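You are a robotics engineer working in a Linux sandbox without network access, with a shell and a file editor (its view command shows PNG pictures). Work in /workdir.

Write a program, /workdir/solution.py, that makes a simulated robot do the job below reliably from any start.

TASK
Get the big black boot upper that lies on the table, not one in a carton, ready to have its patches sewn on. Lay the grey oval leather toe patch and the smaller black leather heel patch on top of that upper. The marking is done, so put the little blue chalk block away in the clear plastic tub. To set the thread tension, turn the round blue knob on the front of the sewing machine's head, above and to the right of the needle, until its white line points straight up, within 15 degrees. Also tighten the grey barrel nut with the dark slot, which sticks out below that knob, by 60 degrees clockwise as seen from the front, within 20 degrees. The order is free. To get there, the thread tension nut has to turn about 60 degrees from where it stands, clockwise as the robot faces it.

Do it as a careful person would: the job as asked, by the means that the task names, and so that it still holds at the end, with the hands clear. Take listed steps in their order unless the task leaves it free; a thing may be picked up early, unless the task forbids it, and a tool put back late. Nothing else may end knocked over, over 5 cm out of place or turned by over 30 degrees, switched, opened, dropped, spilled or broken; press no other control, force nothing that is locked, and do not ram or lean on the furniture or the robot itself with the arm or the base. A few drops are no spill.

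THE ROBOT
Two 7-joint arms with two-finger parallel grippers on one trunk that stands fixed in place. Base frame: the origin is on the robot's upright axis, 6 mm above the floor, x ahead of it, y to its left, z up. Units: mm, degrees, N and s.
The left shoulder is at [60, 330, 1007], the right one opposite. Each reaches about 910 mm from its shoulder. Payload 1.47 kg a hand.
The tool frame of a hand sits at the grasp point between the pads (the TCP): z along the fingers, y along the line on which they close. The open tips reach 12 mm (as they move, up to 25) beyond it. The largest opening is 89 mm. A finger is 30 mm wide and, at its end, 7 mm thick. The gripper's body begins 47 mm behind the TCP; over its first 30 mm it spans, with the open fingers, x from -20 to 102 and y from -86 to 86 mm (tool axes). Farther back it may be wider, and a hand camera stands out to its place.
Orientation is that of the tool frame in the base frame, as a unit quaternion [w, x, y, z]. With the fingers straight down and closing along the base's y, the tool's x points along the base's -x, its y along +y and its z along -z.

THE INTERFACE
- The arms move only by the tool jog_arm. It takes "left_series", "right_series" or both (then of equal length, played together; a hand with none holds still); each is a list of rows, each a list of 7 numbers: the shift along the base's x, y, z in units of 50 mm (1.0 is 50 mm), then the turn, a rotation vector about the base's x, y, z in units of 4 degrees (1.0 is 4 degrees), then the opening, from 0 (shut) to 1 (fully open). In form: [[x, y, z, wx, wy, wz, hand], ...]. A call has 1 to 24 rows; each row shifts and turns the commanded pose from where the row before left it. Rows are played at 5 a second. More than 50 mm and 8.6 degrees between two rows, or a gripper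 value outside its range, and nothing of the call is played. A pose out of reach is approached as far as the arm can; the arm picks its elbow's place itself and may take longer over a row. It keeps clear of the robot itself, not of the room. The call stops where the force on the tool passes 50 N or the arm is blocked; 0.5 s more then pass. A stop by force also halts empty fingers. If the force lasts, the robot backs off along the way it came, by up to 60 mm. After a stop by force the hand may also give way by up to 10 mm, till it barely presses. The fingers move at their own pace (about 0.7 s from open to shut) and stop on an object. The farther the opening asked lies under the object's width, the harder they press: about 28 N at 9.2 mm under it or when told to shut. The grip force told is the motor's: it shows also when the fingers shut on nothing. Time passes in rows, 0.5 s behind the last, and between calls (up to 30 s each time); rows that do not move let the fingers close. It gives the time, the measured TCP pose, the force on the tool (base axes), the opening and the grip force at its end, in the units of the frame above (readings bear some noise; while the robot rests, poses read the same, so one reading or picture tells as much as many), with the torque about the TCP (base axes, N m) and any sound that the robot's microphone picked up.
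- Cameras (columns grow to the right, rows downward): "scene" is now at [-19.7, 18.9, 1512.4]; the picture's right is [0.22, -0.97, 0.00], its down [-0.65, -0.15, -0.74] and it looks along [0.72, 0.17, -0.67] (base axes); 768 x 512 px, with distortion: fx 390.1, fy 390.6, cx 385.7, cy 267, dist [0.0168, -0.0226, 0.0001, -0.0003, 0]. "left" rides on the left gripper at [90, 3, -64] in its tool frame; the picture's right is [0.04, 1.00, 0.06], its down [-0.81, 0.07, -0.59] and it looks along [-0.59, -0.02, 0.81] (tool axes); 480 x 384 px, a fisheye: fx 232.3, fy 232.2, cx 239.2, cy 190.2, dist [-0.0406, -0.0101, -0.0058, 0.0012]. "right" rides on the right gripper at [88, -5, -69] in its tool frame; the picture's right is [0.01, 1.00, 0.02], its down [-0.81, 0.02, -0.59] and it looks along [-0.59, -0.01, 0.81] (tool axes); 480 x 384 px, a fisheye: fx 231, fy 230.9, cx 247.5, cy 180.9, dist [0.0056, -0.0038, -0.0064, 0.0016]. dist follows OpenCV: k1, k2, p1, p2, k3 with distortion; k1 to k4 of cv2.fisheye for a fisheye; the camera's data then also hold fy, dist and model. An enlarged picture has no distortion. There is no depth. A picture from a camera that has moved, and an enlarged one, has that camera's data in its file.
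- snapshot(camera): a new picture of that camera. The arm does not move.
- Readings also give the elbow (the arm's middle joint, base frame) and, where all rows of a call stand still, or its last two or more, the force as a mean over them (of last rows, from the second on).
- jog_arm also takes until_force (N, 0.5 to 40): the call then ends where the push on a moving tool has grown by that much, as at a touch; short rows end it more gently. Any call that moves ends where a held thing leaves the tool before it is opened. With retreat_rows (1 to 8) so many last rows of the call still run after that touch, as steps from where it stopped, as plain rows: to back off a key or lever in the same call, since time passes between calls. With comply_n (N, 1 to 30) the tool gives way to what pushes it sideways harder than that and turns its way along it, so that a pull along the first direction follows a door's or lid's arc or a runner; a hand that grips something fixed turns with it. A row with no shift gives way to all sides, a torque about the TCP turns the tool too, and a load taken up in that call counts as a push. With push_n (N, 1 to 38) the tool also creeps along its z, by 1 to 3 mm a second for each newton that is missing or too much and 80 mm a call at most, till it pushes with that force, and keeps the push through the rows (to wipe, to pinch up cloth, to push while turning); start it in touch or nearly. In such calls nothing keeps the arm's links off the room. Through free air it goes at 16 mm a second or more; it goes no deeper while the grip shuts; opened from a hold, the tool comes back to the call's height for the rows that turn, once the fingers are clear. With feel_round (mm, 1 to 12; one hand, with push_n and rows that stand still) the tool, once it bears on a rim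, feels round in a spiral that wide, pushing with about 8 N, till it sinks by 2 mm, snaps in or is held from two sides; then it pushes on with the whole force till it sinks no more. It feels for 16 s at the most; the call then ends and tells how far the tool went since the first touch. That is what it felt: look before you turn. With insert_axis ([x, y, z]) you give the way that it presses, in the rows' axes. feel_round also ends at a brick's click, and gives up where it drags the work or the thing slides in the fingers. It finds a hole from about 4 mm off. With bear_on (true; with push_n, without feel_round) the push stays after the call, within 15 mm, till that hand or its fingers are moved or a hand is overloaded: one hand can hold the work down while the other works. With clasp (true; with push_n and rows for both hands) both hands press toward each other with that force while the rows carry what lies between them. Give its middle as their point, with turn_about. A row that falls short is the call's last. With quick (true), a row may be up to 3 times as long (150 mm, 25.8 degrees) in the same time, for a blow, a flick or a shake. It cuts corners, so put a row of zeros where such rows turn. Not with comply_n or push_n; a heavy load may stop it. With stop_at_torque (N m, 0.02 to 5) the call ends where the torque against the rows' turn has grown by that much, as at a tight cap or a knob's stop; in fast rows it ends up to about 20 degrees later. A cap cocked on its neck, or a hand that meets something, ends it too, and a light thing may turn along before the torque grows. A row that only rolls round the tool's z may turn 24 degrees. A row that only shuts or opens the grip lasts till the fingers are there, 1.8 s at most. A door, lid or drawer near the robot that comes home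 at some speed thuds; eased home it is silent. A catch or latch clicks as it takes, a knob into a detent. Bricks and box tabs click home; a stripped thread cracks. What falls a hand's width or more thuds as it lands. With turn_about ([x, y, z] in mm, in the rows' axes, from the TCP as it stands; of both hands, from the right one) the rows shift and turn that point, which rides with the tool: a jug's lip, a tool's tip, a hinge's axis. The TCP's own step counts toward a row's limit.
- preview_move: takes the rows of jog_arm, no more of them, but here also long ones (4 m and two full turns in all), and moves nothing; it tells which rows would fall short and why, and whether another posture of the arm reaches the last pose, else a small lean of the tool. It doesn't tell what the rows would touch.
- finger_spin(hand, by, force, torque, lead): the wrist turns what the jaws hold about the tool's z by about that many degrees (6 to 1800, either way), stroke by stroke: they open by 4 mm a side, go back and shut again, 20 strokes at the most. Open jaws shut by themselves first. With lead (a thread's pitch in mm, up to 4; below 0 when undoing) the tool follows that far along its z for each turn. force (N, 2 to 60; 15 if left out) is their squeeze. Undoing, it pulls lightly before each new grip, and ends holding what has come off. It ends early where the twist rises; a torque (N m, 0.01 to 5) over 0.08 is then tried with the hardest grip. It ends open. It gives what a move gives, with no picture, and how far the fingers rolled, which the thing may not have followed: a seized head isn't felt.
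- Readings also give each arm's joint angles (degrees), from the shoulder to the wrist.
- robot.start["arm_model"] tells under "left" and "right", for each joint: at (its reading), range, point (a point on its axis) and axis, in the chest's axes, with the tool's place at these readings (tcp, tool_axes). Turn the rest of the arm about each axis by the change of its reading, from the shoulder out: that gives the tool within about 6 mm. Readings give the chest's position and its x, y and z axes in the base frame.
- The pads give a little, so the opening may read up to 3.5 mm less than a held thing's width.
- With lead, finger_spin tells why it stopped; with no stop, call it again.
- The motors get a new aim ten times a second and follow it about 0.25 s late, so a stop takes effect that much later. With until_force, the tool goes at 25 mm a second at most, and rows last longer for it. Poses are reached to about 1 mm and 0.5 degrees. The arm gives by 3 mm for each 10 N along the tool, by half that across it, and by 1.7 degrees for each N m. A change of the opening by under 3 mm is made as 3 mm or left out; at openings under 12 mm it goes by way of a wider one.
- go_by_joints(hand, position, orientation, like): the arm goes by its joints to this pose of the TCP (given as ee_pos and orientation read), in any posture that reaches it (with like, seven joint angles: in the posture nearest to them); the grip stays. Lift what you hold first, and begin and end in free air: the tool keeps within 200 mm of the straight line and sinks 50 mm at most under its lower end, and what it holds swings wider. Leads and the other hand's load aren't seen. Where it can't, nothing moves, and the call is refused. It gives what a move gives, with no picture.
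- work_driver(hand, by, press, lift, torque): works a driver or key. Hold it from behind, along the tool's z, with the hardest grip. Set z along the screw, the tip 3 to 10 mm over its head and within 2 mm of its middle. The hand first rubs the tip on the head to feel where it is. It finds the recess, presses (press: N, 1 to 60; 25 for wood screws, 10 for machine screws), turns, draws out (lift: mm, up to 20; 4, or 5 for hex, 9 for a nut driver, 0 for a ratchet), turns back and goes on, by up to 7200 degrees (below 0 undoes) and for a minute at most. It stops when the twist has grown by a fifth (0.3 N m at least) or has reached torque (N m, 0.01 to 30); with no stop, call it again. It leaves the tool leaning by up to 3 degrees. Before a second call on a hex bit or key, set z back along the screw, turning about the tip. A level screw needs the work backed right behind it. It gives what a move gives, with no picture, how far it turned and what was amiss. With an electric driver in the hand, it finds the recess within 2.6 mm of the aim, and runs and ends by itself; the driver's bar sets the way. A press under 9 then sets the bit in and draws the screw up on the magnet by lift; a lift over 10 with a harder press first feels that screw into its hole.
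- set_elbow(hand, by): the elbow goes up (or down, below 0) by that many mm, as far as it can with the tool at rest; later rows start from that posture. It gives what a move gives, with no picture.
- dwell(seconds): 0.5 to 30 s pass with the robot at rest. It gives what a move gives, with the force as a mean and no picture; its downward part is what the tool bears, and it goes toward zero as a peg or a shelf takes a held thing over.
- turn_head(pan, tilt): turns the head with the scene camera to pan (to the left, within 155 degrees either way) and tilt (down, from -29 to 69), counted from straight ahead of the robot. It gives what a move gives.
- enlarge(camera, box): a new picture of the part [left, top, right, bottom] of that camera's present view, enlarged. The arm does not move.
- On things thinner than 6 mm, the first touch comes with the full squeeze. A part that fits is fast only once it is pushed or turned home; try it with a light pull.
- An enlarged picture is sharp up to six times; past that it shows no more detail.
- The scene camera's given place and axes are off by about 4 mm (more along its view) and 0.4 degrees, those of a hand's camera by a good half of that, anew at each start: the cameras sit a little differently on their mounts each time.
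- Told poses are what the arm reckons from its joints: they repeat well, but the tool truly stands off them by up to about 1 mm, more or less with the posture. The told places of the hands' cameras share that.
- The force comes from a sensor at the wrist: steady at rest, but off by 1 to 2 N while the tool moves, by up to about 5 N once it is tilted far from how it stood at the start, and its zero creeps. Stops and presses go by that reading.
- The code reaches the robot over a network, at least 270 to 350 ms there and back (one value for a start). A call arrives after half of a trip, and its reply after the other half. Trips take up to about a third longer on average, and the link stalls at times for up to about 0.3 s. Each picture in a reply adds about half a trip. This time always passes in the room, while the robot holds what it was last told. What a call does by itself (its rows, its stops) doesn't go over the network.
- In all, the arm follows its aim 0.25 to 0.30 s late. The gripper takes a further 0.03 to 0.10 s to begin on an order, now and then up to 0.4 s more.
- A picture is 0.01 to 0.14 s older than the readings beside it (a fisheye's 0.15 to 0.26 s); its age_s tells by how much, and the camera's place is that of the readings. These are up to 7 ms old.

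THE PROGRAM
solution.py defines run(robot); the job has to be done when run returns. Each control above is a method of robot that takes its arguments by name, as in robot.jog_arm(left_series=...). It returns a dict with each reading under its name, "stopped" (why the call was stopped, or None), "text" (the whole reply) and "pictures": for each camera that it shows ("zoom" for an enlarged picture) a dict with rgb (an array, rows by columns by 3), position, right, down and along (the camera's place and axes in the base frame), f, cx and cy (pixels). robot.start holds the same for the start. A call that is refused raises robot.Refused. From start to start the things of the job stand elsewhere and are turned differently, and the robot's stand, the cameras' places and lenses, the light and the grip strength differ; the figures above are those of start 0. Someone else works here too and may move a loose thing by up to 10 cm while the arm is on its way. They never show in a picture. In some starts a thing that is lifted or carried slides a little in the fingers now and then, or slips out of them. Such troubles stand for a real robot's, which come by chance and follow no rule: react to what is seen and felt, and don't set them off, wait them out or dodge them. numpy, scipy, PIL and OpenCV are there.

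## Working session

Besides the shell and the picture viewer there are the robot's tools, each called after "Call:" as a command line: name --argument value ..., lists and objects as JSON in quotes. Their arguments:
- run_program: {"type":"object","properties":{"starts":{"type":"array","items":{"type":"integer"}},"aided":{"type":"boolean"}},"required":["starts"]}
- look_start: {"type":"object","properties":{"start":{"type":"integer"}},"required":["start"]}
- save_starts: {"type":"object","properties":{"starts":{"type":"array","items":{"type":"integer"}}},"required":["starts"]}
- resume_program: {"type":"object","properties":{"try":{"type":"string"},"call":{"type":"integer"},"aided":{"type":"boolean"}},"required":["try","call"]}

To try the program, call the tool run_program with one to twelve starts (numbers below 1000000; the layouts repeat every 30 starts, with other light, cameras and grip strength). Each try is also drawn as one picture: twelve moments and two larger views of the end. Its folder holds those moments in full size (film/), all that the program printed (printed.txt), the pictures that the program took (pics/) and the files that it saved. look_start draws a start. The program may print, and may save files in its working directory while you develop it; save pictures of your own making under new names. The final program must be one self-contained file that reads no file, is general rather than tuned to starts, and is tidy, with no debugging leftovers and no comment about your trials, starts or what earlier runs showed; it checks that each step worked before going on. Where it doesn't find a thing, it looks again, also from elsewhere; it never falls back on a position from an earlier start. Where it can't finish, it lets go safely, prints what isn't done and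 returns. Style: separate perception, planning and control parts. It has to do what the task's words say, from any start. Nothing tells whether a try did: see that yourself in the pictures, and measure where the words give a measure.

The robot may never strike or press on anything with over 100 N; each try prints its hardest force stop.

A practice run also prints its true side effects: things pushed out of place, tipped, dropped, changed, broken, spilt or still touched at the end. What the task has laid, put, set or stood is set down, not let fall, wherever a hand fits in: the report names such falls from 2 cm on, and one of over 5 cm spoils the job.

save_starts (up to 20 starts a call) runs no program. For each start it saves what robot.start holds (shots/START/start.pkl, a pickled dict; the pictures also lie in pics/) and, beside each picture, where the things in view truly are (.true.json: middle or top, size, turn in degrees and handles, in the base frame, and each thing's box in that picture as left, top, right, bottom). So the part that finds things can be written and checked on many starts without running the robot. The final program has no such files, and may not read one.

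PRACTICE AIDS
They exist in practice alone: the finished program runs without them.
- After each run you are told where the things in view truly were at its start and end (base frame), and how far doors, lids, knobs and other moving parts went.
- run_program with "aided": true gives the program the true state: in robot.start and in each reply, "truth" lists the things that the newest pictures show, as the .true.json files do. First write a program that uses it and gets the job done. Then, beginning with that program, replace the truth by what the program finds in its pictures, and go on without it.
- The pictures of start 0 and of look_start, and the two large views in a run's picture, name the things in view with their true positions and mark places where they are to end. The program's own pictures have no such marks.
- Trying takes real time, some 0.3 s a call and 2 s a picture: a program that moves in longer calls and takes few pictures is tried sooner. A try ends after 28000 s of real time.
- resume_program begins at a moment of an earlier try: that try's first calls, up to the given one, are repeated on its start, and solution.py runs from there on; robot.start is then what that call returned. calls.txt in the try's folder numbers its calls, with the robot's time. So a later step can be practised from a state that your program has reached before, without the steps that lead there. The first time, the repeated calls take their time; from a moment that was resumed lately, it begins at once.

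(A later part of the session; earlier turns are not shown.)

```bash
cd /workdir && cat src/b_perception.py
```

```text
# =============================================================================
# Perception
# =============================================================================

class Picture:
    """A camera picture, with the camera's place given in a chosen frame.

    own_hand holds spheres (x, y, z, radius) of the hand that carries the camera.
    """

    def __init__(self, data, frame, own_hand=()):
        into_frame = frame.inverse()
        self.rgb = np.asarray(data["rgb"], np.float32)
        self.size = np.array(self.rgb.shape[1::-1])
        self.eye = into_frame.place(data["position"])
        self.axes = np.array([data["right"], data["down"], data["along"]]) @ into_frame.R.T
        self.focal = np.array([data["f"], data.get("fy", data["f"])])
        self.middle = np.array([data["cx"], data["cy"]])
        self.fisheye = data.get("model") == "fisheye"
        self.distortion = np.array(data.get("dist", np.zeros(5)), float)
        self.own_hand = own_hand

    def pixels(self, points):
        x, y, z = np.moveaxis((np.asarray(points, float) - self.eye) @ self.axes.T, -1, 0)
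        k = self.distortion
        if self.fisheye:
            radius = np.hypot(x, y) + 1e-9
            angle = np.arctan2(radius, z)
            gain = angle * np.polyval([*k[::-1], 1], angle ** 2) / radius
        else:
            z = np.maximum(z, 1e-3)
            gain = np.polyval([k[4], k[1], k[0], 1], np.minimum((x * x + y * y) / z ** 2, 2)) / z
        return np.stack([x * gain, y * gain], -1) * self.focal + self.middle

    def rays(self, pixels):
        matrix = np.array([[self.focal[0], 0, self.middle[0]], [0, self.focal[1], self.middle[1]], [0, 0, 1]])
        undistort = cv2.fisheye.undistortPoints if self.fisheye else cv2.undistortPoints
        flat = undistort(np.array(pixels, float).reshape(-1, 1, 2), matrix, self.distortion)
        return unit(at_height(flat.reshape(-1, 2), 1.0) @ self.axes)

    def box_round(self, points):
        """The part of the picture that holds the points, as a box to enlarge."""
        pixels = self.pixels(points)
        middle = (pixels.min(0) + pixels.max(0)) / 2
        half = np.clip(np.ptp(pixels, axis=0), self.size[0] / 6, self.size) / 2
        middle = np.clip(middle, half, self.size - half)
        return [int(round(edge)) for edge in (*(middle - half), *(middle + half))]

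    def colours_at(self, points):
        pixels = np.clip(self.pixels(points), -1, self.size).astype(np.float32)
        return cv2.remap(self.rgb, pixels, None, cv2.INTER_LINEAR, borderMode=cv2.BORDER_REPLICATE)

    def shows(self, points):
        """Which points lie in the picture, hidden neither by the machine nor by the hand."""
        pixels = self.pixels(points)
        shown = ((pixels >= 1) & (pixels <= self.size - 2)).all(-1)
        sight = points - self.eye + 1e-6
        for low, high in MACHINE_BOXES:
            first, second = (low - self.eye) / sight, (high - self.eye) / sight
            enters, leaves = np.minimum(first, second).max(-1), np.maximum(first, second).min(-1)
            shown &= np.maximum(enters, 0) > np.minimum(leaves, 1)
        sight = unit(sight)
        if self.fisheye:
            shown &= sight @ self.axes[2] > np.cos(np.radians(58))
        for *centre, radius in self.own_hand:
            offset = centre - self.eye
            if offset @ self.axes[2] > radius + 10:
                shown &= sight @ offset < np.sqrt(offset @ offset - (radius + 5) ** 2)
        return shown


class FlatView:
    """A picture redrawn to scale on a plane, between two corners in the plane's coordinates."""

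    def __init__(self, picture, low, high, step, origin=(0, 0, 0), axes=(X, Y)):
        self.picture, self.low, self.step = picture, np.array(low, float), step
        grid = np.meshgrid(np.arange(low[0], high[0], step), np.arange(low[1], high[1], step))
        self.grid = np.stack(grid, -1)
        self.points = origin + self.grid @ np.array(axes)
        self.rgb = picture.colours_at(self.points)

    def coordinates(self, pixels):
        return self.low + np.asarray(pixels, float) * self.step

    def sample(self, image, coordinates):
        pixels = (coordinates - self.low) / self.step
        return ndimage.map_coordinates(image, [pixels[..., 1], pixels[..., 0]], order=1, mode="nearest")

    def blurred(self, image, sigma):
        return cv2.GaussianBlur(np.float32(image), (0, 0), sigma / self.step)

    def brightness(self):
        return np.log(self.rgb.mean(-1) + 5)

    def grain(self):
        """The fine pattern, without the shading."""
        return self.blurred(self.brightness(), 0.8) - self.blurred(self.brightness(), 3.0)

    def grown(self, mask, by):
        """The mask widened by so many mm, or narrowed if that is negative."""
        if by < 0:
            return ~self.grown(~mask, -by)
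        return cv2.distanceTransform(np.uint8(~mask), cv2.DIST_L2, 5) <= by / self.step

    def opened(self, mask, radius):
        return self.grown(self.grown(mask, -radius), radius)

    def filled(self, sheet):
        corners = np.int32(np.round((sheet.outline - self.low) / self.step))
        return cv2.fillPoly(np.zeros(self.grid.shape[:2], np.uint8), [corners], 1) > 0

    def open_table(self):
        """Where the table's top is in sight."""
        return self.picture.shows(self.points) & (box_distance(self.points, TABLE_BOXES) <= 0)

    def sheets(self, mask, least_area):
        """The mask's regions, the largest first."""
        found = []
        for contour in contours(mask):
            outline = self.coordinates(contour)
            m = cv2.moments(outline.astype(np.float32))
            if m["m00"] >= least_area:
                centre = np.array([m["m10"], m["m01"]]) / m["m00"]
                found.append(Sheet(outline, centre, bearing((m["mu20"] - m["mu02"], 2 * m["mu11"])) / 2, m["m00"]))
        return sorted(found, key=lambda sheet: -sheet.area)


def contours(mask):
    found = cv2.findContours(np.uint8(mask), cv2.RETR_EXTERNAL, cv2.CHAIN_APPROX_NONE)[0]
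    return [contour[:, 0] for contour in found if len(contour) > 4]


def colour_mask(rgb, colour):
    r, g, b = np.moveaxis(cv2.GaussianBlur(rgb, (0, 0), 0.7) + 4, -1, 0)
    if colour == "blue":
        return (b > 1.6 * r) & (b > 1.15 * g) & (b > 35)
    if colour == "yellow":
        return (g > 1.9 * b) & (g > 0.68 * r) & (r > 0.85 * g) & (r > 80)
    return (r > 2.2 * g) & (r > 2 * b) & (g < 1.5 * b) & (r > 60)


def blob_centres(picture, colour):
    moments = [cv2.moments(cv2.convexHull(contour)) for contour in contours(colour_mask(picture.rgb, colour))]
    least_area = (picture.focal[0] / 80) ** 2
    return np.array([(m["m10"] / m["m00"], m["m01"] / m["m00"]) for m in moments if m["m00"] > least_area])


def bench_pose(numbers):
    return Pose(np.array(numbers[:3]), turn(Z, numbers[3]))


def find_bench(picture):
    """The bench frame, from the machine's coloured parts in a picture given in the base frame."""
    blobs = {colour: blob_centres(picture, colour) for colour in ("yellow", "blue", "red")}
    if not len(blobs["yellow"]) or not len(blobs["blue"]):
        return None
    marks = [(blobs[colour], point) for colour, point in LANDMARKS.values() if len(blobs[colour])]
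    label, knob = (np.array(LANDMARKS[name][1]) for name in ("warning label", "knob"))

    def misses(numbers):
        """From each landmark to the nearest blob of its colour, in mm across the view."""
        points = bench_pose(numbers).place([point for _, point in marks])
        offsets = [min(seen - pixel, key=np.linalg.norm) for (seen, _), pixel in zip(marks, picture.pixels(points))]
        return offsets / picture.focal * np.linalg.norm(points - picture.eye, axis=1)[:, None]

    guesses = []
    for to_label, to_knob in itertools.product(picture.rays(blobs["yellow"]), picture.rays(blobs["blue"])):
        if max(to_label[2], to_knob[2]) < -0.05:
            knobs = np.arange(400, 1500, 4)[:, None] * to_knob
            spans = to_label * (knobs[:, 2:] + label[2] - knob[2]) / to_label[2] - knobs
            best = np.abs(np.linalg.norm(spans, axis=1) - np.linalg.norm(label - knob)).argmin()
            yaw = bearing(spans[best]) - bearing(label - knob)
            guesses.append([*(picture.eye + knobs[best] - turn(Z, yaw) @ knob), yaw])
    guesses.sort(key=lambda guess: np.minimum(np.linalg.norm(misses(guess), axis=1), 60).sum())
    for guess in guesses[:5]:
        fit = optimize.least_squares(lambda numbers: misses(numbers).ravel(), guess, loss="cauchy", f_scale=5)
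        if (np.linalg.norm(misses(fit.x), axis=1) < 6).sum() >= 4:
            return bench_pose(fit.x)
    return None


def front_view(picture, middle, half_width, step):
    """The machine's front round a point; coordinates run up and to the right, so bearings run clockwise."""
    return FlatView(picture, (-half_width,) * 2, (half_width,) * 2, step, middle, (Z, -Y))


def read_knob(picture, face):
    """The middle of the knob's face and its line's angle, clockwise from straight up."""
    view, body_view = (front_view(picture, face + depth * X, 45, 0.2) for depth in (0, KNOB_DEPTH / 2))
    knobs, bodies = (each.sheets(colour_mask(each.rgb, "blue"), 2 * KNOB_RADIUS ** 2) for each in (view, body_view))
    if not knobs or not bodies:
        return None
    whole_knob = view.grown(view.grown(view.filled(knobs[0]), 6), -6)
    lines = [line for line in view.sheets(view.opened(whole_knob & ~colour_mask(view.rgb, "blue"), 0.4), 8)
             if 4 < np.linalg.norm(line.outline - line.centre, axis=1).max() < 9]
    if not lines:
        return None
    middle, line = bodies[0].centre, lines[0]
    outward = bearing(line.centre - middle)
    return face + middle[0] * Z - middle[1] * Y, wrapped(outward + wrapped(line.heading - outward, 180))


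def read_nut(picture, face):
    """The middle of the nut's face and the angle of the slot in it, clockwise and within a half turn."""
    view = front_view(picture, face, 14, 0.15)
    grey = np.log(view.rgb.mean(-1) + 10)
    offsets = view.grid[:53, :53] - view.grid[26, 26]
    best_contrast, best = 0.15, None
    for angle in range(0, 180, 2):
        along, across = np.moveaxis(offsets @ turn(Z, angle)[:2, :2], -1, 0)

        def mean_over(part):
            return cv2.filter2D(grey, -1, np.float32(part / part.sum()))

        contrasts = []
        for half in (np.abs(along - SLOT_LENGTH * side / 4) < SLOT_LENGTH / 4 for side in (-1, 1)):
            slot = mean_over(half & (np.abs(across) < SLOT_WIDTH / 2))
            contrasts += [mean_over(half & (np.abs(across - side * SLOT_WIDTH) < SLOT_WIDTH / 2)) - slot
                          for side in (-1, 1)]
        contrast = np.prod(np.maximum(contrasts, 0), axis=0) ** 0.25 * (np.linalg.norm(view.grid, axis=-1) < 8)
        if contrast.max() > best_contrast:
            up, right = view.grid.reshape(-1, 2)[contrast.argmax()]
            best_contrast, best = contrast.max(), (face + up * Z - right * Y, float(angle))
    return best


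def table_white(rgb, table):
    grey = rgb.mean(-1)
    return np.median(rgb[table & (grey >= np.percentile(grey[table], 70))], axis=0)


def leather_mask(view, table):
    """What is dark and colourless, measured against the white table."""
    rgb = view.blurred(view.rgb, 1.0)
    shade = rgb / table_white(rgb, table)
    return (shade.mean(-1) < 0.6) & (np.ptp(shade, axis=-1) < 0.3 * shade.max(-1) + 0.02)


def find_upper(picture):
    """The part of the boot upper that lies over the table."""
    view = FlatView(picture, (-170, -400), (370, 640), 2.0)
    table = view.open_table()
    if not table.any():
        return None
    leather = ndimage.binary_fill_holes(leather_mask(view, table) & table)
    bulk = view.opened(leather | (view.grid[..., 0] < TABLE_BOXES[0, 0, 0] + 5), 44)
    uppers = view.sheets(leather & view.grown(bulk, 3), 30000)
    return uppers[0] if uppers else None


def find_loose_leather(picture, upper, low=(-330, -560), high=(200, 640)):
    """Patches, or parts of patches, that lie beside the upper."""
    view = FlatView(picture, low, high, 1.5)
    table = view.open_table()
    if not table.any():
        return []
    loose = leather_mask(view, table) & table & ~view.grown(view.filled(upper), 4)
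    return [sheet for sheet in view.sheets(view.opened(loose, 6), 400) if sheet.area < 2 * PATCH_AREA[1]]


def find_covered(bare, now, upper):
    """The parts of the upper whose shade or grain has changed between two pictures."""
    before, after = (FlatView(picture, upper.centre - 200, upper.centre + 200, 0.8, SEAT_HEIGHT * Z)
                     for picture in (bare, now))
    leather = after.grown(after.filled(upper), -15)
    shade = after.blurred(after.brightness() - before.brightness(), 3)
    shade -= np.median(shade[leather])
    old_grain, new_grain = (view.blurred(np.abs(view.grain()), 4) + 0.004 for view in (before, after))
    changed = (np.abs(shade) > 0.08) | (new_grain < 0.6 * old_grain)
    return after.sheets(after.opened(after.grown(changed & leather, 2), 12), 1200)


def find_height(pictures, spot):
    """The height of the surface at a spot: there its grain agrees in two pictures from different places."""
    def agreement(height):
        first, second = (FlatView(picture, spot - 20, spot + 20, 0.5, height * Z).grain() for picture in pictures)
        return (first * second).sum() / (np.linalg.norm(first) * np.linalg.norm(second) + 1e-9)

    best = max(np.arange(0.0, 2 * SEAT_HEIGHT), key=agreement)
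    DEBUG["height"] = agreement(best)
    return best if agreement(best) > 0.35 else None


def shadow(eye, points):
    """Where points appear on the table's plane when they are seen from the eye."""
    return eye[:2] + (points[..., :2] - eye[:2]) * eye[2] / (eye[2] - points[..., 2:])


def find_chalk(picture, near=None):
    """The chalk: the blue region whose outline fits a block that stands or lies on the table."""
    view = (FlatView(picture, (-170, -120), (420, 680), 1.5) if near is None
            else FlatView(picture, near - 70, near + 70, 0.4))
    directions = compass(36)

    def block(numbers, size):
        x, y, heading, scale = numbers
        return Chalk(Pose(np.array([x, y, size[2] * scale / 2]), turn(Z, heading)), size * scale)

    def misfit(numbers, size, extents):
        corners = block(numbers, size).corner_centres()
        lift = picture.eye[2] / (picture.eye[2] - corners[:, 2:])
        slant = (corners[:, :2] - picture.eye[:2]) @ directions.T * lift / picture.eye[2]
        model = shadow(picture.eye, corners) @ directions.T + CHALK_EDGE_RADIUS * lift * np.hypot(1, slant)
        return np.append(model.max(0) - extents, 30 * (numbers[3] - 1))

    best_error, best = 2.5, None
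    for blob in view.sheets(colour_mask(view.rgb, "blue") & picture.shows(view.points), 250)[:6]:
        extents = (blob.outline @ directions.T).max(0) + view.step / 2
        for size, heading in itertools.product((CHALK_STANDING, CHALK_LYING), (10, 55, 100, 145)):
            fit = optimize.least_squares(misfit, [*blob.centre, heading, 1], args=(size, extents),
                                         x_scale=(1, 1, 4, 0.05), max_nfev=25)
            chalk, error = block(fit.x, size), np.sqrt(np.mean(fit.fun ** 2))
            on_table = box_distance(at_height(fit.x[:2]), TABLE_BOXES) < 5
            if error < best_error and 0.8 < fit.x[3] < 1.2 and on_table:
                best_error, best = error, chalk
    return best


def tub_outline(eye, centres, scale):
    """Points on the outline of a tub at each centre, on the table's plane, and their outward normals."""
    normals = compass(48)
    lift = eye[2] / (eye[2] - TUB_HEIGHT * scale)
    foot = centres[..., None, :] + TUB_FOOT_RADIUS * scale * normals
    rim = eye[:2] + (centres[..., None, :] + TUB_RIM_RADIUS * scale * normals - eye[:2]) * lift
    return np.where(((rim - foot) * normals).sum(-1, keepdims=True) > 0, rim, foot), normals


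def find_tub(picture, near=None):
    """The clear tub. All round its outline it dims the white table and veils what is dark; its floor stays light."""
    low, high = ((-140, 130), (345, 610)) if near is None else (near - 30, near + 30)
    corners = tub_outline(picture.eye, np.array([low, high], float), 1.1)[0].reshape(-1, 2)
    view = FlatView(picture, corners.min(0), corners.max(0), np.ptp(corners, axis=0).max() / 500)
    table = view.open_table()
    if not table.any():
        return None
    tone = np.log((view.rgb + 5) / (table_white(view.rgb, table) + 5))
    shown = np.float32(view.grown(picture.shows(view.points), -3))
    dark = view.blurred(tone[..., 2] < -0.7, 3) * shown

    def score(tones, centres, scale, gap):
        points, normals = tub_outline(picture.eye, centres, scale)
        (red_in, blue_in), (red_out, blue_out) = ([view.sample(tones[..., channel], points + side * normals)
                                                   for channel in (0, 2)] for side in (-gap, gap))
        dimming = (red_out - red_in) * (red_in > -1.0)
        veiling = (blue_in - blue_out) * (blue_in < -0.35)
        on_white = view.sample(tones[..., 2], points + (gap + 4) * normals) > -0.4
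        weights = view.sample(shown, points)
        edge = (np.tanh(np.where(on_white, dimming, veiling) / 0.05) * weights).sum(-1)
        floor = view.sample(dark, centres[..., None, :] + 0.7 * TUB_FOOT_RADIUS * normals).mean(-1)
        return edge / np.maximum(weights.sum(-1), 30) - np.maximum(floor - 0.3, 0)

    grid = np.stack(np.meshgrid(*(np.arange(a, b, 3.0) for a, b in zip(low, high))), -1).reshape(-1, 2)
    numbers = np.append(grid[score(view.blurred(tone, 2), grid, 1.0, 5).argmax()], 100.0)
    for gap in (3.0, 1.5):
        tones = view.blurred(tone, gap * 0.7)
        numbers = optimize.minimize(
            lambda n: -score(tones, n[:2], n[2] / 100, gap / 2), numbers, method="Nelder-Mead",
            options={"initial_simplex": numbers + gap * np.vstack([np.zeros(3), np.eye(3)]), "xatol": 0.05}).x
    tub = Tub(numbers[:2], numbers[2] / 100)
    DEBUG["tub"] = round(float(score(view.blurred(tone, 1.2), tub.centre, tub.scale, 3)), 2)
    return tub if score(view.blurred(tone, 1.2), tub.centre, tub.scale, 3) > 0.6 and 0.88 < tub.scale < 1.12 else None


DEBUG = {}
```

```bash
cd /workdir && cat src/c_planning.py
```

```text
# =============================================================================
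# Planning
# =============================================================================

JOINT_MARGIN = np.array([8, 8, 8, 35, 8, 6, 6])     # keeps the elbow a little bent, too
JOINT_WEIGHT = np.array([1, 1, 0.8, 0.8, 0.5, 0.5, 0.2])
TRAVEL_GAP = 35.0
LONGEST_STROKE = 80.0
PINCH_OPENING = 58.0
FOLD_OPENING = 13.0         # holds a folded patch by its own spring, without creasing it
HOVER_HEIGHT = 135.0        # of the TCP over the table, for looking and for passing over things
CARRY_HEIGHT = 70.0         # of the TCP over the bare table
RELEASE_GAP = 7.0           # how much wider the fingers open inside the tub
# On the grained band beside the upper's buckles: along and across the upper from its middle.
PATCH_SEATS = ((-22.0, 5.0), (-124.0, -17.0))


class Arm:
    """The kinematics of one arm in the base frame. Postures come as rows of seven angles."""

    def __init__(self, readings, hand):
        model = readings["arm_model"][hand]
        chest = Pose(np.array(readings["chest position"]), np.array(readings["chest axes"]).T)
        self.known_posture = np.array(model["at"])
        self.low, self.high = np.array(model["range"]).T
        self.points = chest.place(model["point"])
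        self.axes = unit(np.array(model["axis"]) @ chest.R.T)
        self.tool = chest @ Pose(np.array(model["tcp"]), np.array(model["tool_axes"]).T)
        self.shoulder = self.points[0]

    def forward(self, postures):
        """The tool's places and axes, and each joint's place and axis."""
        changes = np.radians(np.atleast_2d(postures) - self.known_posture)
        rotation, shift, points, axes = np.tile(np.eye(3), (len(changes), 1, 1)), 0, [], []
        for change, point, axis in zip(changes.T, self.points, self.axes):
            points.append(rotation @ point + shift)
            axes.append(rotation @ axis)
            rotation = rotation @ Rotation.from_rotvec(np.outer(change, axis)).as_matrix()
            shift = points[-1] - rotation @ point
        return rotation @ self.tool.p + shift, rotation @ self.tool.R, np.stack(points, 1), np.stack(axes, 1)

    def pose_at(self, posture):
        places, rotations, _, _ = self.forward(posture)
        return Pose(places[0], rotations[0])

    def swing_for(self, heading):
        """The shoulder's angle that points the arm this way."""
        return wrapped(heading * np.sign(self.axes[0, 2]))

    def margins(self, postures):
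        return np.minimum(postures - self.low - JOINT_MARGIN, self.high - 5 - postures)

    def settle(self, pose, postures, rounds, free=(1,) * 7):
        """Lead each posture to the pose by the least motion; also tells which arrive."""
        for _ in range(rounds):
            places, rotations, points, axes = self.forward(postures)
            twist = Rotation.from_matrix(pose.R @ rotations.transpose(0, 2, 1)).as_rotvec()
            error = np.hstack([(pose.p - places) / 300, twist])
            arrived = np.abs(error).max(1) < 2e-3
            if arrived.all():
                break
            effect = np.concatenate([np.cross(axes, places[:, None] - points) / 300, axes], 2)
            effect *= np.array(free)[:, None]
            damped = effect.transpose(0, 2, 1) @ effect + 1e-3 * np.eye(6)
            change = np.degrees(effect @ np.linalg.solve(damped, error[..., None]))[..., 0]
            postures = postures + change / np.maximum(np.abs(change).max(1, keepdims=True) / 25, 1)
        return postures, arrived

    def postures_for(self, pose):
        """Postures that reach the pose, with the elbow and the wrist on various sides."""
        swing = self.swing_for(bearing(pose.advanced(-250).p - self.shoulder))
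        seeds = np.array([(swing - elbow, 10, elbow, 110, *wrist, 0) for elbow in (0, -25, 25, -50, 50)
                          for wrist in ((0, 60), (0, -40), (100, 60), (-100, 60))], float)
        postures, arrived = self.settle(pose, seeds, 40, free=(1, 1, 0, 1, 1, 1, 1))
        return wrapped(postures[arrived])


@dataclass(frozen=True)
class Plan:
    """A hand, the posture in which it begins, and the poses that it then can pass in turn."""
    hand: str
    posture: np.ndarray
    poses: list
    opening: float


def pointing_down(heading, lean=0.0):
    """Tool axes with the camera toward the heading and the finger tips leaning toward it."""
    return turn(Z, heading) @ turn(Y, -lean) @ np.diag([1.0, -1.0, -1.0])


def tips_at(point, axes, opening):
    """The pose of the tool that has the middle between its finger tips at a point."""
    return Pose(np.asarray(point, float), axes).advanced(-tip_reach(opening))


def poses_along(poses, step=40.0, degrees=12.0):
    yield poses[0]
    for start, end in zip(poses, poses[1:]):
        shift, twist = start.step_to(end)
        count = int(max(np.linalg.norm(shift) / step, np.linalg.norm(twist) / degrees)) + 1
        for share in np.arange(1, count + 1) / count:
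            yield Pose(start.p + share * shift, Rotation.from_rotvec(share * twist, degrees=True).as_matrix() @ start.R)


def hover_over(pose, height=HOVER_HEIGHT):
    """The pose drawn back along the fingers to a height."""
    return pose.advanced((height - pose.p[2]) / pose.R[2, 2])


def drawn_back(pose):
    """The pose drawn back along the fingers till they are clear of the work."""
    if pose.R[2, 2] < -0.3:
        return hover_over(pose, max(HOVER_HEIGHT, pose.p[2]))
    at_control = box_distance(pose.p, CONTROL_BOXES) < 45
    return pose.advanced(-35 if at_control else 0)


def connect(start, goal, low, high, is_free):
    """A chain of postures from start to goal, found by growing a random tree from each of them."""
    random, trees = np.random.default_rng(0), ([[start]], [[goal]])

    def nearest(tree, posture):
        return tree[np.linalg.norm([chain[-1] - posture for chain in tree] * JOINT_WEIGHT, axis=1).argmin()]

    for side in (0, 1) * 1000:
        aim = random.uniform(low, high)
        chain = nearest(trees[side], aim)
        step = aim - chain[-1]
        posture = chain[-1] + step / max(np.linalg.norm(step * JOINT_WEIGHT) / 30, 1)
        if is_free(chain[-1], posture):
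            trees[side].append([*chain, posture])
            other = nearest(trees[1 - side], posture)
            if is_free(posture, other[-1]):
                return [*chain, posture, *other[::-1]][::-1 if side else 1]
    raise Trouble("there is no free way for the arm")


def shortened(way, is_free):
    """The chain of postures without those that can be skipped."""
    if len(way) <= 2:
        return way
    farthest = next((index for index in range(len(way) - 1, 1, -1) if is_free(way[0], way[index])), 1)
    return [way[0], *shortened(way[farthest:], is_free)]


def free_seat(upper, covered):
    """The first seat on the upper with room for a patch, or else the one with the most room."""
    seats = [upper.centre + turn(Z, upper.heading)[:2, :2] @ seat for seat in PATCH_SEATS]
    return min(seats, key=lambda seat: max([-35, *(sheet.depth_of(seat) for sheet in covered)]))


class Planner:
    """Chooses grips, postures and ways that the arms can reach and that keep clear of the room."""

    def __init__(self, readings):
        self.arms = {hand: Arm(readings, hand) for hand in HANDS}
        self.bench = self.upper = self.tub = None

    def shoulder(self, hand):
        return self.bench.inverse().place(self.arms[hand].shoulder)

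    def resting_posture(self, hand, work_heading, folded=False):
        """Beside the robot, out of the head camera's sight of the work."""
        heading = np.clip(work_heading + (105 if hand == "left" else -90), -165, 165)
        return np.array([self.arms[hand].swing_for(heading),
                         *((-25, 0, 72, 0, 133, -90) if folded else (30, 0, 65, 0, 110, -60))])

    # --- clearance

    def hand_clearance(self, poses, opening):
        """The least gap between the hand and the machine or the tub, on a way through the poses."""
        spheres = hand_spheres(opening)
        points = np.array([pose.place(spheres[:, :3]) for pose in poses_along(poses, 15, 8)])
        gaps = box_distance(points, MACHINE_BOXES)
        if self.tub:
            gaps = np.minimum(gaps, self.tub.wall_distance(points))
        return (gaps - spheres[:, 3]).min()

    def link_clearance(self, hand, postures):
        """For each posture, the least gap between the arm's links and the room or the robot's body."""
        joints = self.arms[hand].forward(postures)[2]
        points = np.linspace(joints[:, 3], joints[:, 4], 6, axis=1)
        room = box_distance(self.bench.inverse().place(points), np.vstack([MACHINE_BOXES, TABLE_BOXES + 60 * Z]))
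        return np.minimum(room, box_distance(points, BODY_BOXES)).min(1) - 70

    def travel_clearance(self, hand, postures):
        """For each posture, the least gap to anything, the loose things on the table included."""
        places, rotations, _, _ = self.arms[hand].forward(postures)
        spheres = np.array([(0, -40, -10, 40), (0, 40, -10, 40), (0, -50, -65, 42), (0, 50, -65, 42),
                            (0, 0, -130, 58), (0, 0, -210, 58), (85, 0, -82, 32)], float)
        points = places[:, None] + spheres[:, :3] @ rotations.transpose(0, 2, 1)
        boxes = np.vstack([MACHINE_BOXES, CONTROL_BOXES, TABLE_BOXES + 90 * Z])
        gaps = np.minimum(box_distance(self.bench.inverse().place(points), boxes), box_distance(points, BODY_BOXES))
        gaps = np.minimum(gaps, np.linalg.norm((points - self.arms[hand].shoulder)[..., :2], axis=-1) - 90)
        return np.minimum((gaps - spheres[:, 3]).min(1), self.link_clearance(hand, postures))

    # --- postures and routes

    def best_posture(self, hand, poses, present):
        """The cost and the posture from which the arm passes all poses most easily, or None."""
        arm = self.arms[hand]
        way = [self.bench @ pose for pose in poses_along(poses)]
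        nearby, arrived = arm.settle(way[0], present[None], 12)
        arrived &= np.abs(nearby - present).max() < 45
        first = postures = np.vstack([nearby[arrived], arm.postures_for(way[0])])
        strain = np.zeros(len(first))
        for pose in way:
            if not len(postures):
                return None
            moved, arrived = arm.settle(pose, postures, 8)
            margins = arm.margins(moved)
            good = arrived & (margins.min(1) > 0) & (np.abs(moved - postures).max(1) < 40)
            good &= self.link_clearance(hand, moved) > 10
            wrist_locked = 10 / (np.abs(moved[:, 5]) + 10)
            strain = np.maximum(strain, (10 / (np.abs(margins) + 10)).sum(1) + wrist_locked)
            first, postures, strain = first[good], moved[good], strain[good]
        if not len(first):
            return None
        costs = strain + np.abs(first[:, 2]) / 250 + np.minimum(np.abs(first - present).max(1), 60) / 200
        return costs.min(), first[costs.argmin()]

    def choose(self, options, postures):
        """The cheapest Plan among options (penalty, hand, poses, opening, least gap of the hand)."""
        best_cost, best = np.inf, None
        for penalty, hand, poses, opening, gap in sorted(options, key=lambda option: option[0]):
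            if penalty + 0.7 > best_cost:
                break
            found = self.hand_clearance(poses, opening) >= gap and self.best_posture(hand, poses, postures[hand])
            if found and penalty + found[0] < best_cost:
                best_cost, best = penalty + found[0], Plan(hand, found[1], poses, opening)
        if best is None:
            raise Trouble("no arm can reach it safely")
        return best

    def route(self, hand, start, goal):
        """Postures, the goal last, between which the joints may simply move together."""
        arm, ends = self.arms[hand], np.array([start, goal])
        gaps_at_ends = self.travel_clearance(hand, ends) - 3

        def is_free(a, b):
            steps = np.linspace(a, b, int(np.abs(b - a).max() / 3) + 2)
            needed = (gaps_at_ends + np.abs(steps[:, None] - ends).max(2) / 2).min(1)
            return (self.travel_clearance(hand, steps) >= np.minimum(needed, TRAVEL_GAP)).all()

        low = np.maximum(ends.min(0) - (40, 50, 20, 30, 30, 30, 20), arm.low + JOINT_MARGIN)
        high = np.minimum(ends.max(0) + (40, 15, 20, 50, 30, 30, 20), arm.high - 5)
        way = [start, goal] if is_free(start, goal) else connect(start, goal, low, high, is_free)
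        return shortened(way, is_free)[1:]

    def legs(self, hand, start, goal):
        """Cut a joint motion into legs along which the tool runs nearly straight."""
        places = self.arms[hand].forward(np.linspace(start, goal, 9))[0]
        bulge = np.linalg.norm(places - np.linspace(places[0], places[-1], 9), axis=1).max()
        if bulge < 130 and places[:, 2].min() > places[[0, -1], 2].min() - 30:
            return [goal]
        return self.legs(hand, start, (start + goal) / 2) + self.legs(hand, (start + goal) / 2, goal)

    # --- the knob and the nut

    def plan_turning(self, face, opening, postures):
        """Its first pose stands off the control's face on its axis, in the middle of a stroke."""
        options = []
        for hand, roll, stand_off in itertools.product(HANDS, (0, -45, 45, -90, 90, 180), (55, 35)):
            away = Pose(face - (stand_off + tip_reach(opening)) * X, np.array([Z, -Y, X]).T).rolled(roll)
            there, half = away.advanced(stand_off + 15), LONGEST_STROKE / 2
            poses = [away, away.rolled(-half), there.rolled(-half), there.rolled(half), away.rolled(half)]
            options.append((abs(roll) / 300 + (55 - stand_off) / 50, hand, poses, opening, -np.inf))
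        return self.choose(options, postures)

    # --- the patches

    def ways_onto_seat(self, seat):
        """Penalties and poses with the finger tips on a seat, closing across the upper."""
        for askew, side, lean in itertools.product((0, -20, 20, -40, 40), (0, 180), (10, 20, 30, 40)):
            axes = pointing_down(self.upper.heading + askew + side, -lean if side else lean)
            yield abs(askew) / 100 + lean / 40, tips_at(at_height(seat, SEAT_HEIGHT), axes, FOLD_OPENING)

    def plan_patch(self, patch, seat, postures):
        """Its poses: over the patch, on it, lifted, on the way, beside the seat, over it, and down on it."""
        options = []
        for askew, side in itertools.product((0, -12, 12, -24, 24, -45, 45, 90), (0, 180)):
            pinch = tips_at(at_height(patch.centre), pointing_down(patch.heading + 90 + askew + side), PINCH_OPENING)
            hover, lifted = hover_over(pinch), hover_over(pinch, CARRY_HEIGHT)
            if self.hand_clearance([hover, pinch], PINCH_OPENING) < 6:
                continue
            for hand, (penalty, down) in itertools.product(HANDS, self.ways_onto_seat(seat)):
                over = Pose(at_height(down.p[:2], HOVER_HEIGHT), down.R)
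                beside = over.shifted((-25, -30, 0))
                on_the_way = Pose(np.array([min(pinch.p[0], beside.p[0]), beside.p[1] - 80, HOVER_HEIGHT - 15]), down.R)
                twist = np.linalg.norm(pinch.step_to(down)[1])
                options.append((penalty + abs(askew) / 60 + twist / 150, hand,
                                [hover, pinch, lifted, on_the_way, beside, over, down], PINCH_OPENING, 6))
        return self.choose(options, postures)

    # --- the chalk

    def plan_overview(self, spot, postures):
        """Its pose lets a hand's camera look down on the table round a spot."""
        return self.choose([(abs(heading) / 100, hand, [Pose(at_height(spot - (160, 0), 330), pointing_down(heading, 38))],
                             FULL_OPENING, 40) for hand in HANDS for heading in (0, -30, 30)], postures)

    def way_into_tub(self, axes, held, width):
        """Poses from over the rim to as deep as the hand fits, and how high the chalk then is over the floor."""
        corners = np.c_[held.corner_centres(), np.full(8, CHALK_EDGE_RADIUS)]
        spheres = np.vstack([hand_spheres(width + RELEASE_GAP), corners])
        points, radii = spheres[:, :3] @ axes.T, spheres[:, 3]
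        on_floor = at_height(self.tub.centre - (axes @ held.pose.p)[:2], -(points[:, 2] - radii).min())
        sideways = np.outer(np.arange(-20, 21, 2), np.cross(Z, axes[:, 1]))
        way = []
        for height in np.arange(self.tub.height - 5, -2, -2):
            places = on_floor + height * Z + sideways
            gaps = (self.tub.wall_distance(places[:, None] + points) - radii).min(1)
            if way and gaps.max() < 2:
                break
            way.append(Pose(places[gaps.argmax()], axes))
        return [way[0].shifted(22 * Z), way[0], way[len(way) // 2], way[-1]], way[-1].p[2] - on_floor[2]

    def ways_into_tub(self, hand, held, width):
        """Penalties and ways into the tub, leaning no more than the arm's reach calls for."""
        outward = bearing(self.tub.centre - self.shoulder(hand)[:2])
        ways = []
        for lean in range(0, 61, 5):
            poses, fall = self.way_into_tub(pointing_down(outward, lean), held, width)
            if all(self.within_reach(hand, pose) for pose in poses):
                ways.append((fall / 30 + lean / 100, poses))
            if len(ways) == 2:
                break
        return ways

    def within_reach(self, hand, pose):
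        arm = self.arms[hand]
        return (arm.margins(arm.postures_for(self.bench @ pose))[:, 3] > 5).any()

    def chalk_grips(self, chalk):
        """Penalties, poses and widths of grips that leave half of the chalk standing out of the fingers."""
        heading = bearing(chalk.pose.R[:, 0])
        for quarter, askew, lean in itertools.product(range(4), (0, -15, 15), range(-30, 51, 10)):
            width = chalk.size[1 - quarter % 2]
            height = max(chalk.pose.p[2], 4 + FINGER_WIDTH / 2 * abs(np.sin(np.radians(lean))))
            tips = Pose(at_height(chalk.pose.p[:2], height), pointing_down(heading + 90 * quarter + askew, lean))
            yield abs(lean) / 40 + abs(askew) / 20 + width / 30, tips.advanced(-tip_reach(width)), width

    def plan_chalk_grip(self, chalk, postures):
        """Its poses: over the chalk, and round it. Only a hand that reaches the tub takes it."""
        hand = min(HANDS, key=lambda hand: np.linalg.norm(self.tub.centre - self.shoulder(hand)[:2]))
        return self.choose([(penalty, hand, [hover_over(grip), grip], width + 24, 7)
                            for penalty, grip, width in self.chalk_grips(chalk)], postures)

    def plan_chalk_release(self, hand, pose, held, width, posture):
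        """Poses from the hand's present one to over the tub, and the way into it."""
        arm = self.arms[hand]
        for _, way in self.ways_into_tub(hand, held, width):
            shift, twist = pose.step_to(way[0])
            halfway = Pose(pose.p + shift / 2, Rotation.from_rotvec(twist / 2, degrees=True).as_matrix() @ pose.R)
            for carry in ([way[0]], [halfway.rolled(180), way[0]]):
                postures, passes = posture[None], True
                for step in poses_along([pose, *carry, *way[1:]]):
                    postures, arrived = arm.settle(self.bench @ step, postures, 8)
                    passes &= arrived[0] and arm.margins(postures).min() > -4
                if passes:
                    return carry, way
        raise Trouble("the tub is out of reach")
```

```bash
cd /workdir && cat src/d_control.py src/e_job.py
```

```text
# =============================================================================
# Control
# =============================================================================

BASE = Pose(np.zeros(3), np.eye(3))
MOST_ROWS = 24


class Rig:
    """The robot, with poses given in a chosen frame."""

    def __init__(self, robot):
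        self.robot, self.readings, self.frame = robot, dict(robot.start), BASE
        self.head_frame = BASE      # the same frame as the head camera sees it
        self.openings = {hand: self.width(hand) for hand in HANDS}

    def call(self, tool, **arguments):
        try:
            reply = getattr(self.robot, tool)(**arguments)
        except self.robot.Refused as refusal:
            raise Trouble(f"{tool} was refused: {refusal}") from refusal
        self.readings.update(reply)
        return reply

    # --- readings

    def pose(self, hand):
        axes = Rotation.from_quat(np.roll(self.readings[f"{hand}_orientation"], -1)).as_matrix()
        return self.frame.inverse() @ Pose(np.array(self.readings[f"{hand}_ee_pos"]), axes)

    def postures(self):
        return {hand: np.array(self.readings[f"{hand}_joint angles"]) for hand in HANDS}

    def width(self, hand):
        return self.readings[f"{hand}_grip_width"]

    # --- pictures

    def picture(self, camera, data):
        if camera not in HANDS:
            return Picture(data, self.head_frame)
        spheres = hand_spheres(self.width(camera))
        return Picture(data, self.frame, np.c_[self.pose(camera).place(spheres[:, :3]), spheres[:, 3]])

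    def look(self, camera):
        return self.picture(camera, self.call("snapshot", camera=camera)["pictures"][camera])

    def enlarge(self, camera, box):
        return self.picture(camera, self.call("enlarge", camera=camera, box=box)["pictures"]["zoom"])

    def look_closely(self, camera, middle, half_size):
        return self.enlarge(camera, self.look(camera).box_round(middle + CUBE_CORNERS * half_size))

    # --- motions

    def row(self, hand, shift=np.zeros(3), twist=np.zeros(3)):
        shift, twist = self.frame.R @ shift, self.frame.R @ twist
        return [*(shift / 50).tolist(), *(twist / 4).tolist(), min(self.openings[hand] / FULL_OPENING, 1.0)]

    def rows_through(self, hand, poses, step, degrees, opening=None):
        """Rows along the poses; if an opening is given, the fingers go to it on the way."""
        way, rows = list(poses_along([self.pose(hand), *poses], step, degrees)), []
        openings = np.linspace(self.openings[hand], self.openings[hand] if opening is None else opening, len(way))
        for start, end, between in zip(way, way[1:], openings[1:]):
            self.openings[hand] = float(between)
            rows.append(self.row(hand, *start.step_to(end)))
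        return rows + [self.row(hand)]

    def play(self, hand, rows, **options):
        """Play the rows; tells why they were stopped, if they were."""
        for first in range(0, len(rows), MOST_ROWS):
            stopped = self.call("jog_arm", **{f"{hand}_series": rows[first:first + MOST_ROWS]}, **options)["stopped"]
            if stopped:
                return stopped
        return None

    def is_at(self, hand, pose, within):
        """Whether the hand is within so many mm and degrees of a pose."""
        return np.linalg.norm(self.pose(hand).step_to(pose), axis=1).max() < within

    def check_arrival(self, hand, pose, stopped):
        if stopped and "left the tool" in stopped:
            raise Slipped("it slipped out of the fingers")
        if stopped or not self.is_at(hand, pose, 5):
            raise Trouble(stopped or f"the {hand} hand fell short of its aim")

    def move(self, hand, *poses, step=30.0, degrees=7.0, opening=None):
        """Go straight from pose to pose."""
        stopped = self.play(hand, self.rows_through(hand, poses, step, degrees, opening))
        if not stopped and not self.is_at(hand, poses[-1], 2) and self.is_at(hand, poses[-1], 25):
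            stopped = self.play(hand, self.rows_through(hand, poses[-1:], step, degrees))
        self.check_arrival(hand, poses[-1], stopped)

    def creep(self, hand, *poses, force=4.0, step=4.0):
        """Go slowly and stop at a touch; tells whether there was one."""
        return bool(self.play(hand, self.rows_through(hand, poses, step, 3.0), until_force=force))

    def roll(self, hand, degrees, torque):
        """Turn the hand about its own axis, but not against more than a torque (N m)."""
        self.play(hand, self.rows_through(hand, [self.pose(hand).rolled(degrees)], 30, 5), stop_at_torque=torque)

    def swing(self, hand, pose, posture):
        """Go by the joints to a pose that is given in the base frame."""
        orientation = np.roll(Rotation.from_matrix(pose.R).as_quat(), 1)
        reply = self.call("go_by_joints", hand=hand, position=pose.p.tolist(), orientation=orientation.tolist(),
                          like=posture.tolist())
        self.check_arrival(hand, self.frame.inverse() @ pose, reply["stopped"])

    def set_fingers(self, hand, opening, step=FULL_OPENING, rows_before=0, **options):
        start, rows = self.width(hand), [self.row(hand)] * rows_before
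        for between in np.linspace(start, opening, int(abs(opening - start) / step) + 2)[1:]:
            self.openings[hand] = float(between)
            rows.append(self.row(hand))
        self.play(hand, rows + [self.row(hand)] * 2, **options)


# =============================================================================
# The job
# =============================================================================

NUT_TURN = 60.0
ANGLE_TOLERANCE = 8.0
CONTROL_OPENING = 2 * KNOB_RADIUS + 12
ATTEMPTS = 8


class Worker:
    """Finds the workplace and gets the arms about in it."""

    def __init__(self, robot):
        self.rig, self.planner = Rig(robot), Planner(robot.start)
        self.work_heading = robot.start["head pan, tilt"][0]

    def set_bench(self, bench):
        self.rig.frame = self.planner.bench = bench

    def swing_through(self, hand, postures):
        for posture in postures:
            for leg in self.planner.legs(hand, self.rig.postures()[hand], posture):
                self.rig.swing(hand, self.planner.arms[hand].pose_at(leg), leg)

    def go_to_posture(self, hand, goal, near_enough):
        present = self.rig.postures()[hand]
        if np.abs(goal - present).max() > near_enough:
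            self.swing_through(hand, self.planner.route(hand, present, goal))

    def rest(self, *hands):
        for hand in hands:
            self.go_to_posture(hand, self.planner.resting_posture(hand, self.work_heading), 20)

    def begin(self, plan):
        """Bring the plan's hand to its first pose, with the other hand out of the way."""
        self.rest(*(hand for hand in HANDS if hand != plan.hand))
        self.go_to_posture(plan.hand, plan.posture, 10)
        self.rig.move(plan.hand, plan.poses[0], opening=plan.opening)

    def back_off(self):
        for hand in HANDS:
            clear = drawn_back(self.rig.pose(hand))
            if not self.rig.is_at(hand, clear, 5):
                self.rig.move(hand, clear, step=15)

    @contextmanager
    def carrying(self, hand, taken_at, opening):
        """If the way fails with the load still in the hand, set it down again where it was taken."""
        try:
            yield
        except Slipped:
            raise
        except Trouble:
            self.rig.move(hand, drawn_back(self.rig.pose(hand)), hover_over(taken_at))
            self.rig.creep(hand, taken_at)
            self.rig.set_fingers(hand, opening)
            raise

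    def clear_the_view(self):
        for hand in HANDS:
            self.rig.move(hand, self.rig.pose(hand).shifted(70 * Z))
            self.swing_through(hand, [self.planner.resting_posture(hand, self.work_heading, folded)
                                      for folded in (True, False)])

    def find_workplace(self):
        """Find the sewing machine, looking round if need be."""
        for aside, tilt in ((0, 42), (-25, 35), (25, 35), (-70, 40), (70, 40)):
            self.rig.call("turn_head", pan=float(np.clip(self.work_heading + aside, -150, 150)), tilt=tilt)
            picture = self.rig.look("scene")
            bench = find_bench(picture)
            if bench:
                marks = bench.place([point for _, point in LANDMARKS.values()])
                box = picture.box_round((marks[:, None] + 35 * CUBE_CORNERS).reshape(-1, 3))
                self.rig.head_frame = find_bench(self.rig.enlarge("scene", box)) or bench
                self.set_bench(self.rig.head_frame)
                return
        raise Trouble("the sewing machine is not to be seen")


class Task:
    """A part of the job. attempt() returns once it has seen that part done; it may be called again after a Trouble."""

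    def __init__(self, worker):
        self.worker, self.rig, self.planner = worker, worker.rig, worker.planner


class TurningTask(Task):
    """Turn a control on the machine's front. Subclasses give its depth, read() and still_to_turn()."""

    def sight(self, hand, face):
        reading = self.read(self.rig.look_closely(hand, face, (5, 40, 40)), face)
        if reading is None:
            raise Trouble("its mark is not to be seen")
        return reading

    def measure(self, face):
        """Stand before the control. Gives the hand, its pose on the control's axis, the face and the angle.

        The camera's own error turns with the hand, so two looks at different rolls tell it from the
        control's place. A light touch then gives the depth.
        """
        plan = self.planner.plan_turning(face, CONTROL_OPENING + 4, self.rig.postures())
        self.worker.begin(plan)
        hand, away, equations, seen = plan.hand, plan.poses[0], [], []
        for roll in (LONGEST_STROKE / 2, -LONGEST_STROKE / 2):
            self.rig.move(hand, away.rolled(roll))
            middle, angle = self.sight(hand, face)
            equations.append(np.hstack([np.eye(2), self.rig.pose(hand).R[1:, :2]]))
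            seen.append(middle[1:])
        y, z, *_ = np.linalg.solve(np.vstack(equations), np.concatenate(seen))
        probe = tips_at((face[0], y, z), away.rolled(-LONGEST_STROKE / 2).R, 0)
        self.rig.move(hand, probe.advanced(-30), opening=0)
        if not self.rig.creep(hand, probe.advanced(25), step=3.0):
            raise Trouble("it is not to be felt")
        touch = self.rig.pose(hand)
        self.rig.move(hand, touch.advanced(-20))
        face = np.array([touch.advanced(tip_reach(0)).p[0], y, z])
        return hand, Pose(np.array([away.p[0], y, z]), away.R), face, angle

    def stroke(self, hand, away, face, degrees):
        """Take the control between the finger tips, turn it and let go."""
        degrees = float(np.clip(degrees, -LONGEST_STROKE, LONGEST_STROKE))
        grip = tips_at(face + self.depth * X, away.rolled(-degrees / 2).R, 2 * KNOB_RADIUS)
        self.rig.move(hand, grip.advanced(-self.depth - 10), opening=CONTROL_OPENING)
        if self.rig.creep(hand, grip):
            raise Trouble("the fingers met something beside it")
        try:
            self.rig.set_fingers(hand, 0)
            if not 15 < self.rig.width(hand) < CONTROL_OPENING - 5:
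                raise Trouble("the fingers missed it")
            self.rig.roll(hand, degrees, torque=1.2)
        finally:
            self.rig.set_fingers(hand, CONTROL_OPENING)
        self.rig.move(hand, Pose(away.p, self.rig.pose(hand).R), step=20)

    def adjust(self, hand, away, face, angle):
        for _ in range(3):
            if abs(self.still_to_turn(angle)) > ANGLE_TOLERANCE:
                self.stroke(hand, away, face, self.still_to_turn(angle))
                _, angle = self.sight(hand, face)
        if abs(self.still_to_turn(angle)) > ANGLE_TOLERANCE:
            raise Trouble(f"it is still {self.still_to_turn(angle):.0f} degrees off")


class KnobTask(TurningTask):
    name = "turning the blue knob's line straight up"
    depth = 11.0
    read = staticmethod(read_knob)

    @staticmethod
    def still_to_turn(line):
        return -line

    def attempt(self):
        """The knob's measured place also refines the bench frame."""
        hand, away, face, line = self.measure(KNOB_FACE)
        self.worker.set_bench(self.rig.frame @ Pose(face - KNOB_FACE, np.eye(3)))
        self.adjust(hand, away.shifted(KNOB_FACE - face), KNOB_FACE, line)


class NutTask(TurningTask):
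    name = "tightening the tension nut"
    depth = 14.0
    read = staticmethod(read_nut)
    slot_at_first = None

    def still_to_turn(self, slot):
        return wrapped(self.slot_at_first + NUT_TURN - slot, 180)

    def attempt(self):
        hand, away, face, slot = self.measure(NUT_FACE)
        if self.slot_at_first is None:
            self.slot_at_first = slot
        self.adjust(hand, away, face, slot)


class ChalkTask(Task):
    name = "putting the chalk into the tub"

    def sight_chalk(self, hand, near):
        return find_chalk(self.rig.look_closely(hand, at_height(near, 15), (45, 45, 15)), near)

    def sight_tub(self, hand, near):
        return find_tub(self.rig.look_closely(hand, at_height(near, 40), (70, 70, 40)), near)

    def survey(self):
        """Look down on the table's left part until both the chalk and the tub have been seen."""
        chalk = tub = None
        for spot in ((80, 500), (170, 580), (0, 380)):
            plan = self.planner.plan_overview(np.array(spot, float), self.rig.postures())
            self.worker.begin(plan)
            picture = self.rig.look(plan.hand)
            rough_chalk, rough_tub = find_chalk(picture), find_tub(picture)
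            chalk = (rough_chalk and self.sight_chalk(plan.hand, rough_chalk.pose.p[:2])) or chalk
            tub = (rough_tub and self.sight_tub(plan.hand, rough_tub.centre)) or tub
            if chalk and tub:
                self.planner.tub = tub
                return chalk
        raise Trouble(f"the {'tub' if chalk else 'chalk'} is not to be seen")

    def take(self, chalk):
        """Gives the hand that has shut on the chalk, and the chalk in that hand's frame."""
        plan = self.planner.plan_chalk_grip(chalk, self.rig.postures())
        self.worker.begin(plan)
        hand, grip = plan.hand, plan.poses[1]
        self.rig.move(hand, grip.advanced(-45))
        seen = self.sight_chalk(hand, chalk.pose.p[:2])
        if not seen or np.linalg.norm(seen.pose.p - chalk.pose.p) > 10:
            raise Trouble("the chalk is no longer where it was")
        grip = grip.shifted(at_height((seen.pose.p - chalk.pose.p)[:2]))
        if self.rig.creep(hand, grip.advanced(-35), grip, step=5.0):
            raise Trouble("the fingers met something beside the chalk")
        self.rig.set_fingers(hand, 0)
        if self.rig.width(hand) < 10:
            self.rig.set_fingers(hand, plan.opening)
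            raise Trouble("the fingers missed the chalk")
        return hand, Chalk(self.rig.pose(hand).inverse() @ seen.pose, seen.size)

    def carry_to_tub(self, hand, held):
        """Gives the way into the tub, as it stands when the hand is over it."""
        self.rig.move(hand, hover_over(self.rig.pose(hand)), step=20)
        for _ in range(4):
            expected = self.planner.tub
            carry, way = self.planner.plan_chalk_release(hand, self.rig.pose(hand), held, self.rig.width(hand),
                                                         self.rig.postures()[hand])
            self.rig.move(hand, *carry)
            picture = self.rig.look(hand)
            tub = find_tub(picture, expected.centre) or find_tub(picture)
            if tub is None:
                break
            self.planner.tub = tub
            if np.linalg.norm(tub.centre - expected.centre) < 8:
                return [pose.shifted(at_height(tub.centre - expected.centre)) for pose in way]
        raise Trouble("the tub is no longer where it was")

    def attempt(self):
        chalk = self.survey()
        if not self.planner.tub.holds(chalk):
            hand, held = self.take(chalk)
            opening = self.rig.width(hand) + RELEASE_GAP
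            with self.worker.carrying(hand, self.rig.pose(hand), opening):
                way = self.carry_to_tub(hand, held)
            self.rig.creep(hand, *way, force=3.0, step=5.0)
            self.rig.look(hand)
            self.rig.set_fingers(hand, opening)
            self.rig.move(hand, *way[-2::-1], step=10)
            chalk = self.survey()
        if not self.planner.tub.holds(chalk):
            raise Trouble("the chalk lies beside the tub")


class PatchTask(Task):
    name = "laying both patches on the upper"
    bare_upper = None       # a picture from before any patch lay on it

    def survey(self):
        """With the arms out of sight: the leather beside the upper, and the covered parts of the upper."""
        self.worker.rest(*HANDS)
        picture = self.rig.look("scene")
        upper = self.planner.upper = find_upper(picture)
        if upper is None:
            raise Trouble("the boot upper is not to be seen")
        close_up = self.rig.enlarge("scene", picture.box_round(at_height(upper.centre - (40, 20), 20)
                                                               + CUBE_CORNERS * (160, 160, 20)))
        self.bare_upper = self.bare_upper or close_up
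        return find_loose_leather(picture, upper), find_covered(self.bare_upper, close_up, upper)

    def sight_patch(self, hand, near):
        seen = find_loose_leather(self.rig.look(hand), self.planner.upper, near - 170, near + 170)
        if not seen:
            raise Trouble("the patch is no longer where it was")
        return min(seen, key=lambda sheet: np.linalg.norm(sheet.centre - near))

    def stand_over(self, patch, seat):
        """Gives the plan and the pose for the pinch, both for the patch as it lies when the hand is over it."""
        for _ in range(3):
            plan = self.planner.plan_patch(patch, seat, self.rig.postures())
            self.worker.begin(plan)
            expected, patch = patch, self.sight_patch(plan.hand, patch.centre)
            if np.linalg.norm(patch.centre - expected.centre) < 12:
                return plan, plan.poses[1].shifted(at_height(patch.centre - expected.centre))
        raise Trouble("the patch does not stay in its place")

    def fold_up(self, hand, pinch):
        """Press the open finger tips on the patch and draw them together."""
        self.rig.move(hand, pinch.shifted(18 * Z))
        if not self.rig.creep(hand, pinch.shifted(-12 * Z), force=3.0, step=2.5):
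            raise Trouble("the table is not to be felt")
        self.rig.look(hand)
        self.rig.set_fingers(hand, FOLD_OPENING, step=5.0, rows_before=5, push_n=10)

    def lay(self, patch, seat):
        plan, pinch = self.stand_over(patch, seat)
        hand, (*_, lifted, on_the_way, beside, over, down) = plan.hand, plan.poses
        self.fold_up(hand, pinch)
        with self.worker.carrying(hand, pinch, PINCH_OPENING):
            self.rig.move(hand, lifted, step=15)
            self.rig.look(hand)
            self.rig.move(hand, on_the_way, beside)
            first = self.rig.look(hand)
            self.rig.move(hand, over)
            height = find_height([first, self.rig.look(hand)], seat)
            if height is None:
                raise Trouble("the upper is not under the hand")
        down = down.shifted((height - SEAT_HEIGHT) * Z)
        self.rig.move(hand, down.shifted(28 * Z), step=15)
        self.rig.play(hand, self.rig.rows_through(hand, [down.shifted(8 * Z)], 3, 5, opening=40))
        self.rig.set_fingers(hand, 72, step=5.0)
        self.rig.move(hand, hover_over(down), step=15, opening=FULL_OPENING)

    def attempt(self):
        loose, covered = self.survey()
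        for _ in range(2):
            if loose:
                seat = free_seat(self.planner.upper, covered)
                self.lay(min(loose, key=lambda sheet: np.linalg.norm(sheet.centre - seat)), seat)
                loose, covered = self.survey()
        if loose:
            raise Trouble("a patch lies beside the upper")
        if sum(sheet.area for sheet in covered) < PATCH_AREA[1]:
            print("COVER?", _fmt(covered))


def persevere(task):
    """Try a task until it is done. Gives the last Trouble if it never is."""
    for _ in range(ATTEMPTS):
        try:
            try:
                return task.attempt()
            finally:
                task.worker.back_off()
        except Trouble as trouble:
            last = trouble
            print("RETRY", task.name, trouble)
    return last


def run(robot):
    worker = Worker(robot)
    try:
        worker.clear_the_view()
        worker.find_workplace()
    except Trouble as trouble:
        print(f"Nothing of the job is done: {trouble}.")
        return
    for task in (KnobTask(worker), NutTask(worker), ChalkTask(worker), PatchTask(worker)):
        trouble = persevere(task)
        if trouble:
            print(f"Not done: {task.name} ({trouble}).")
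    try:
        worker.rest(*HANDS)
    except Trouble as trouble:
        print(f"The arms could not go back to rest: {trouble}.")
```

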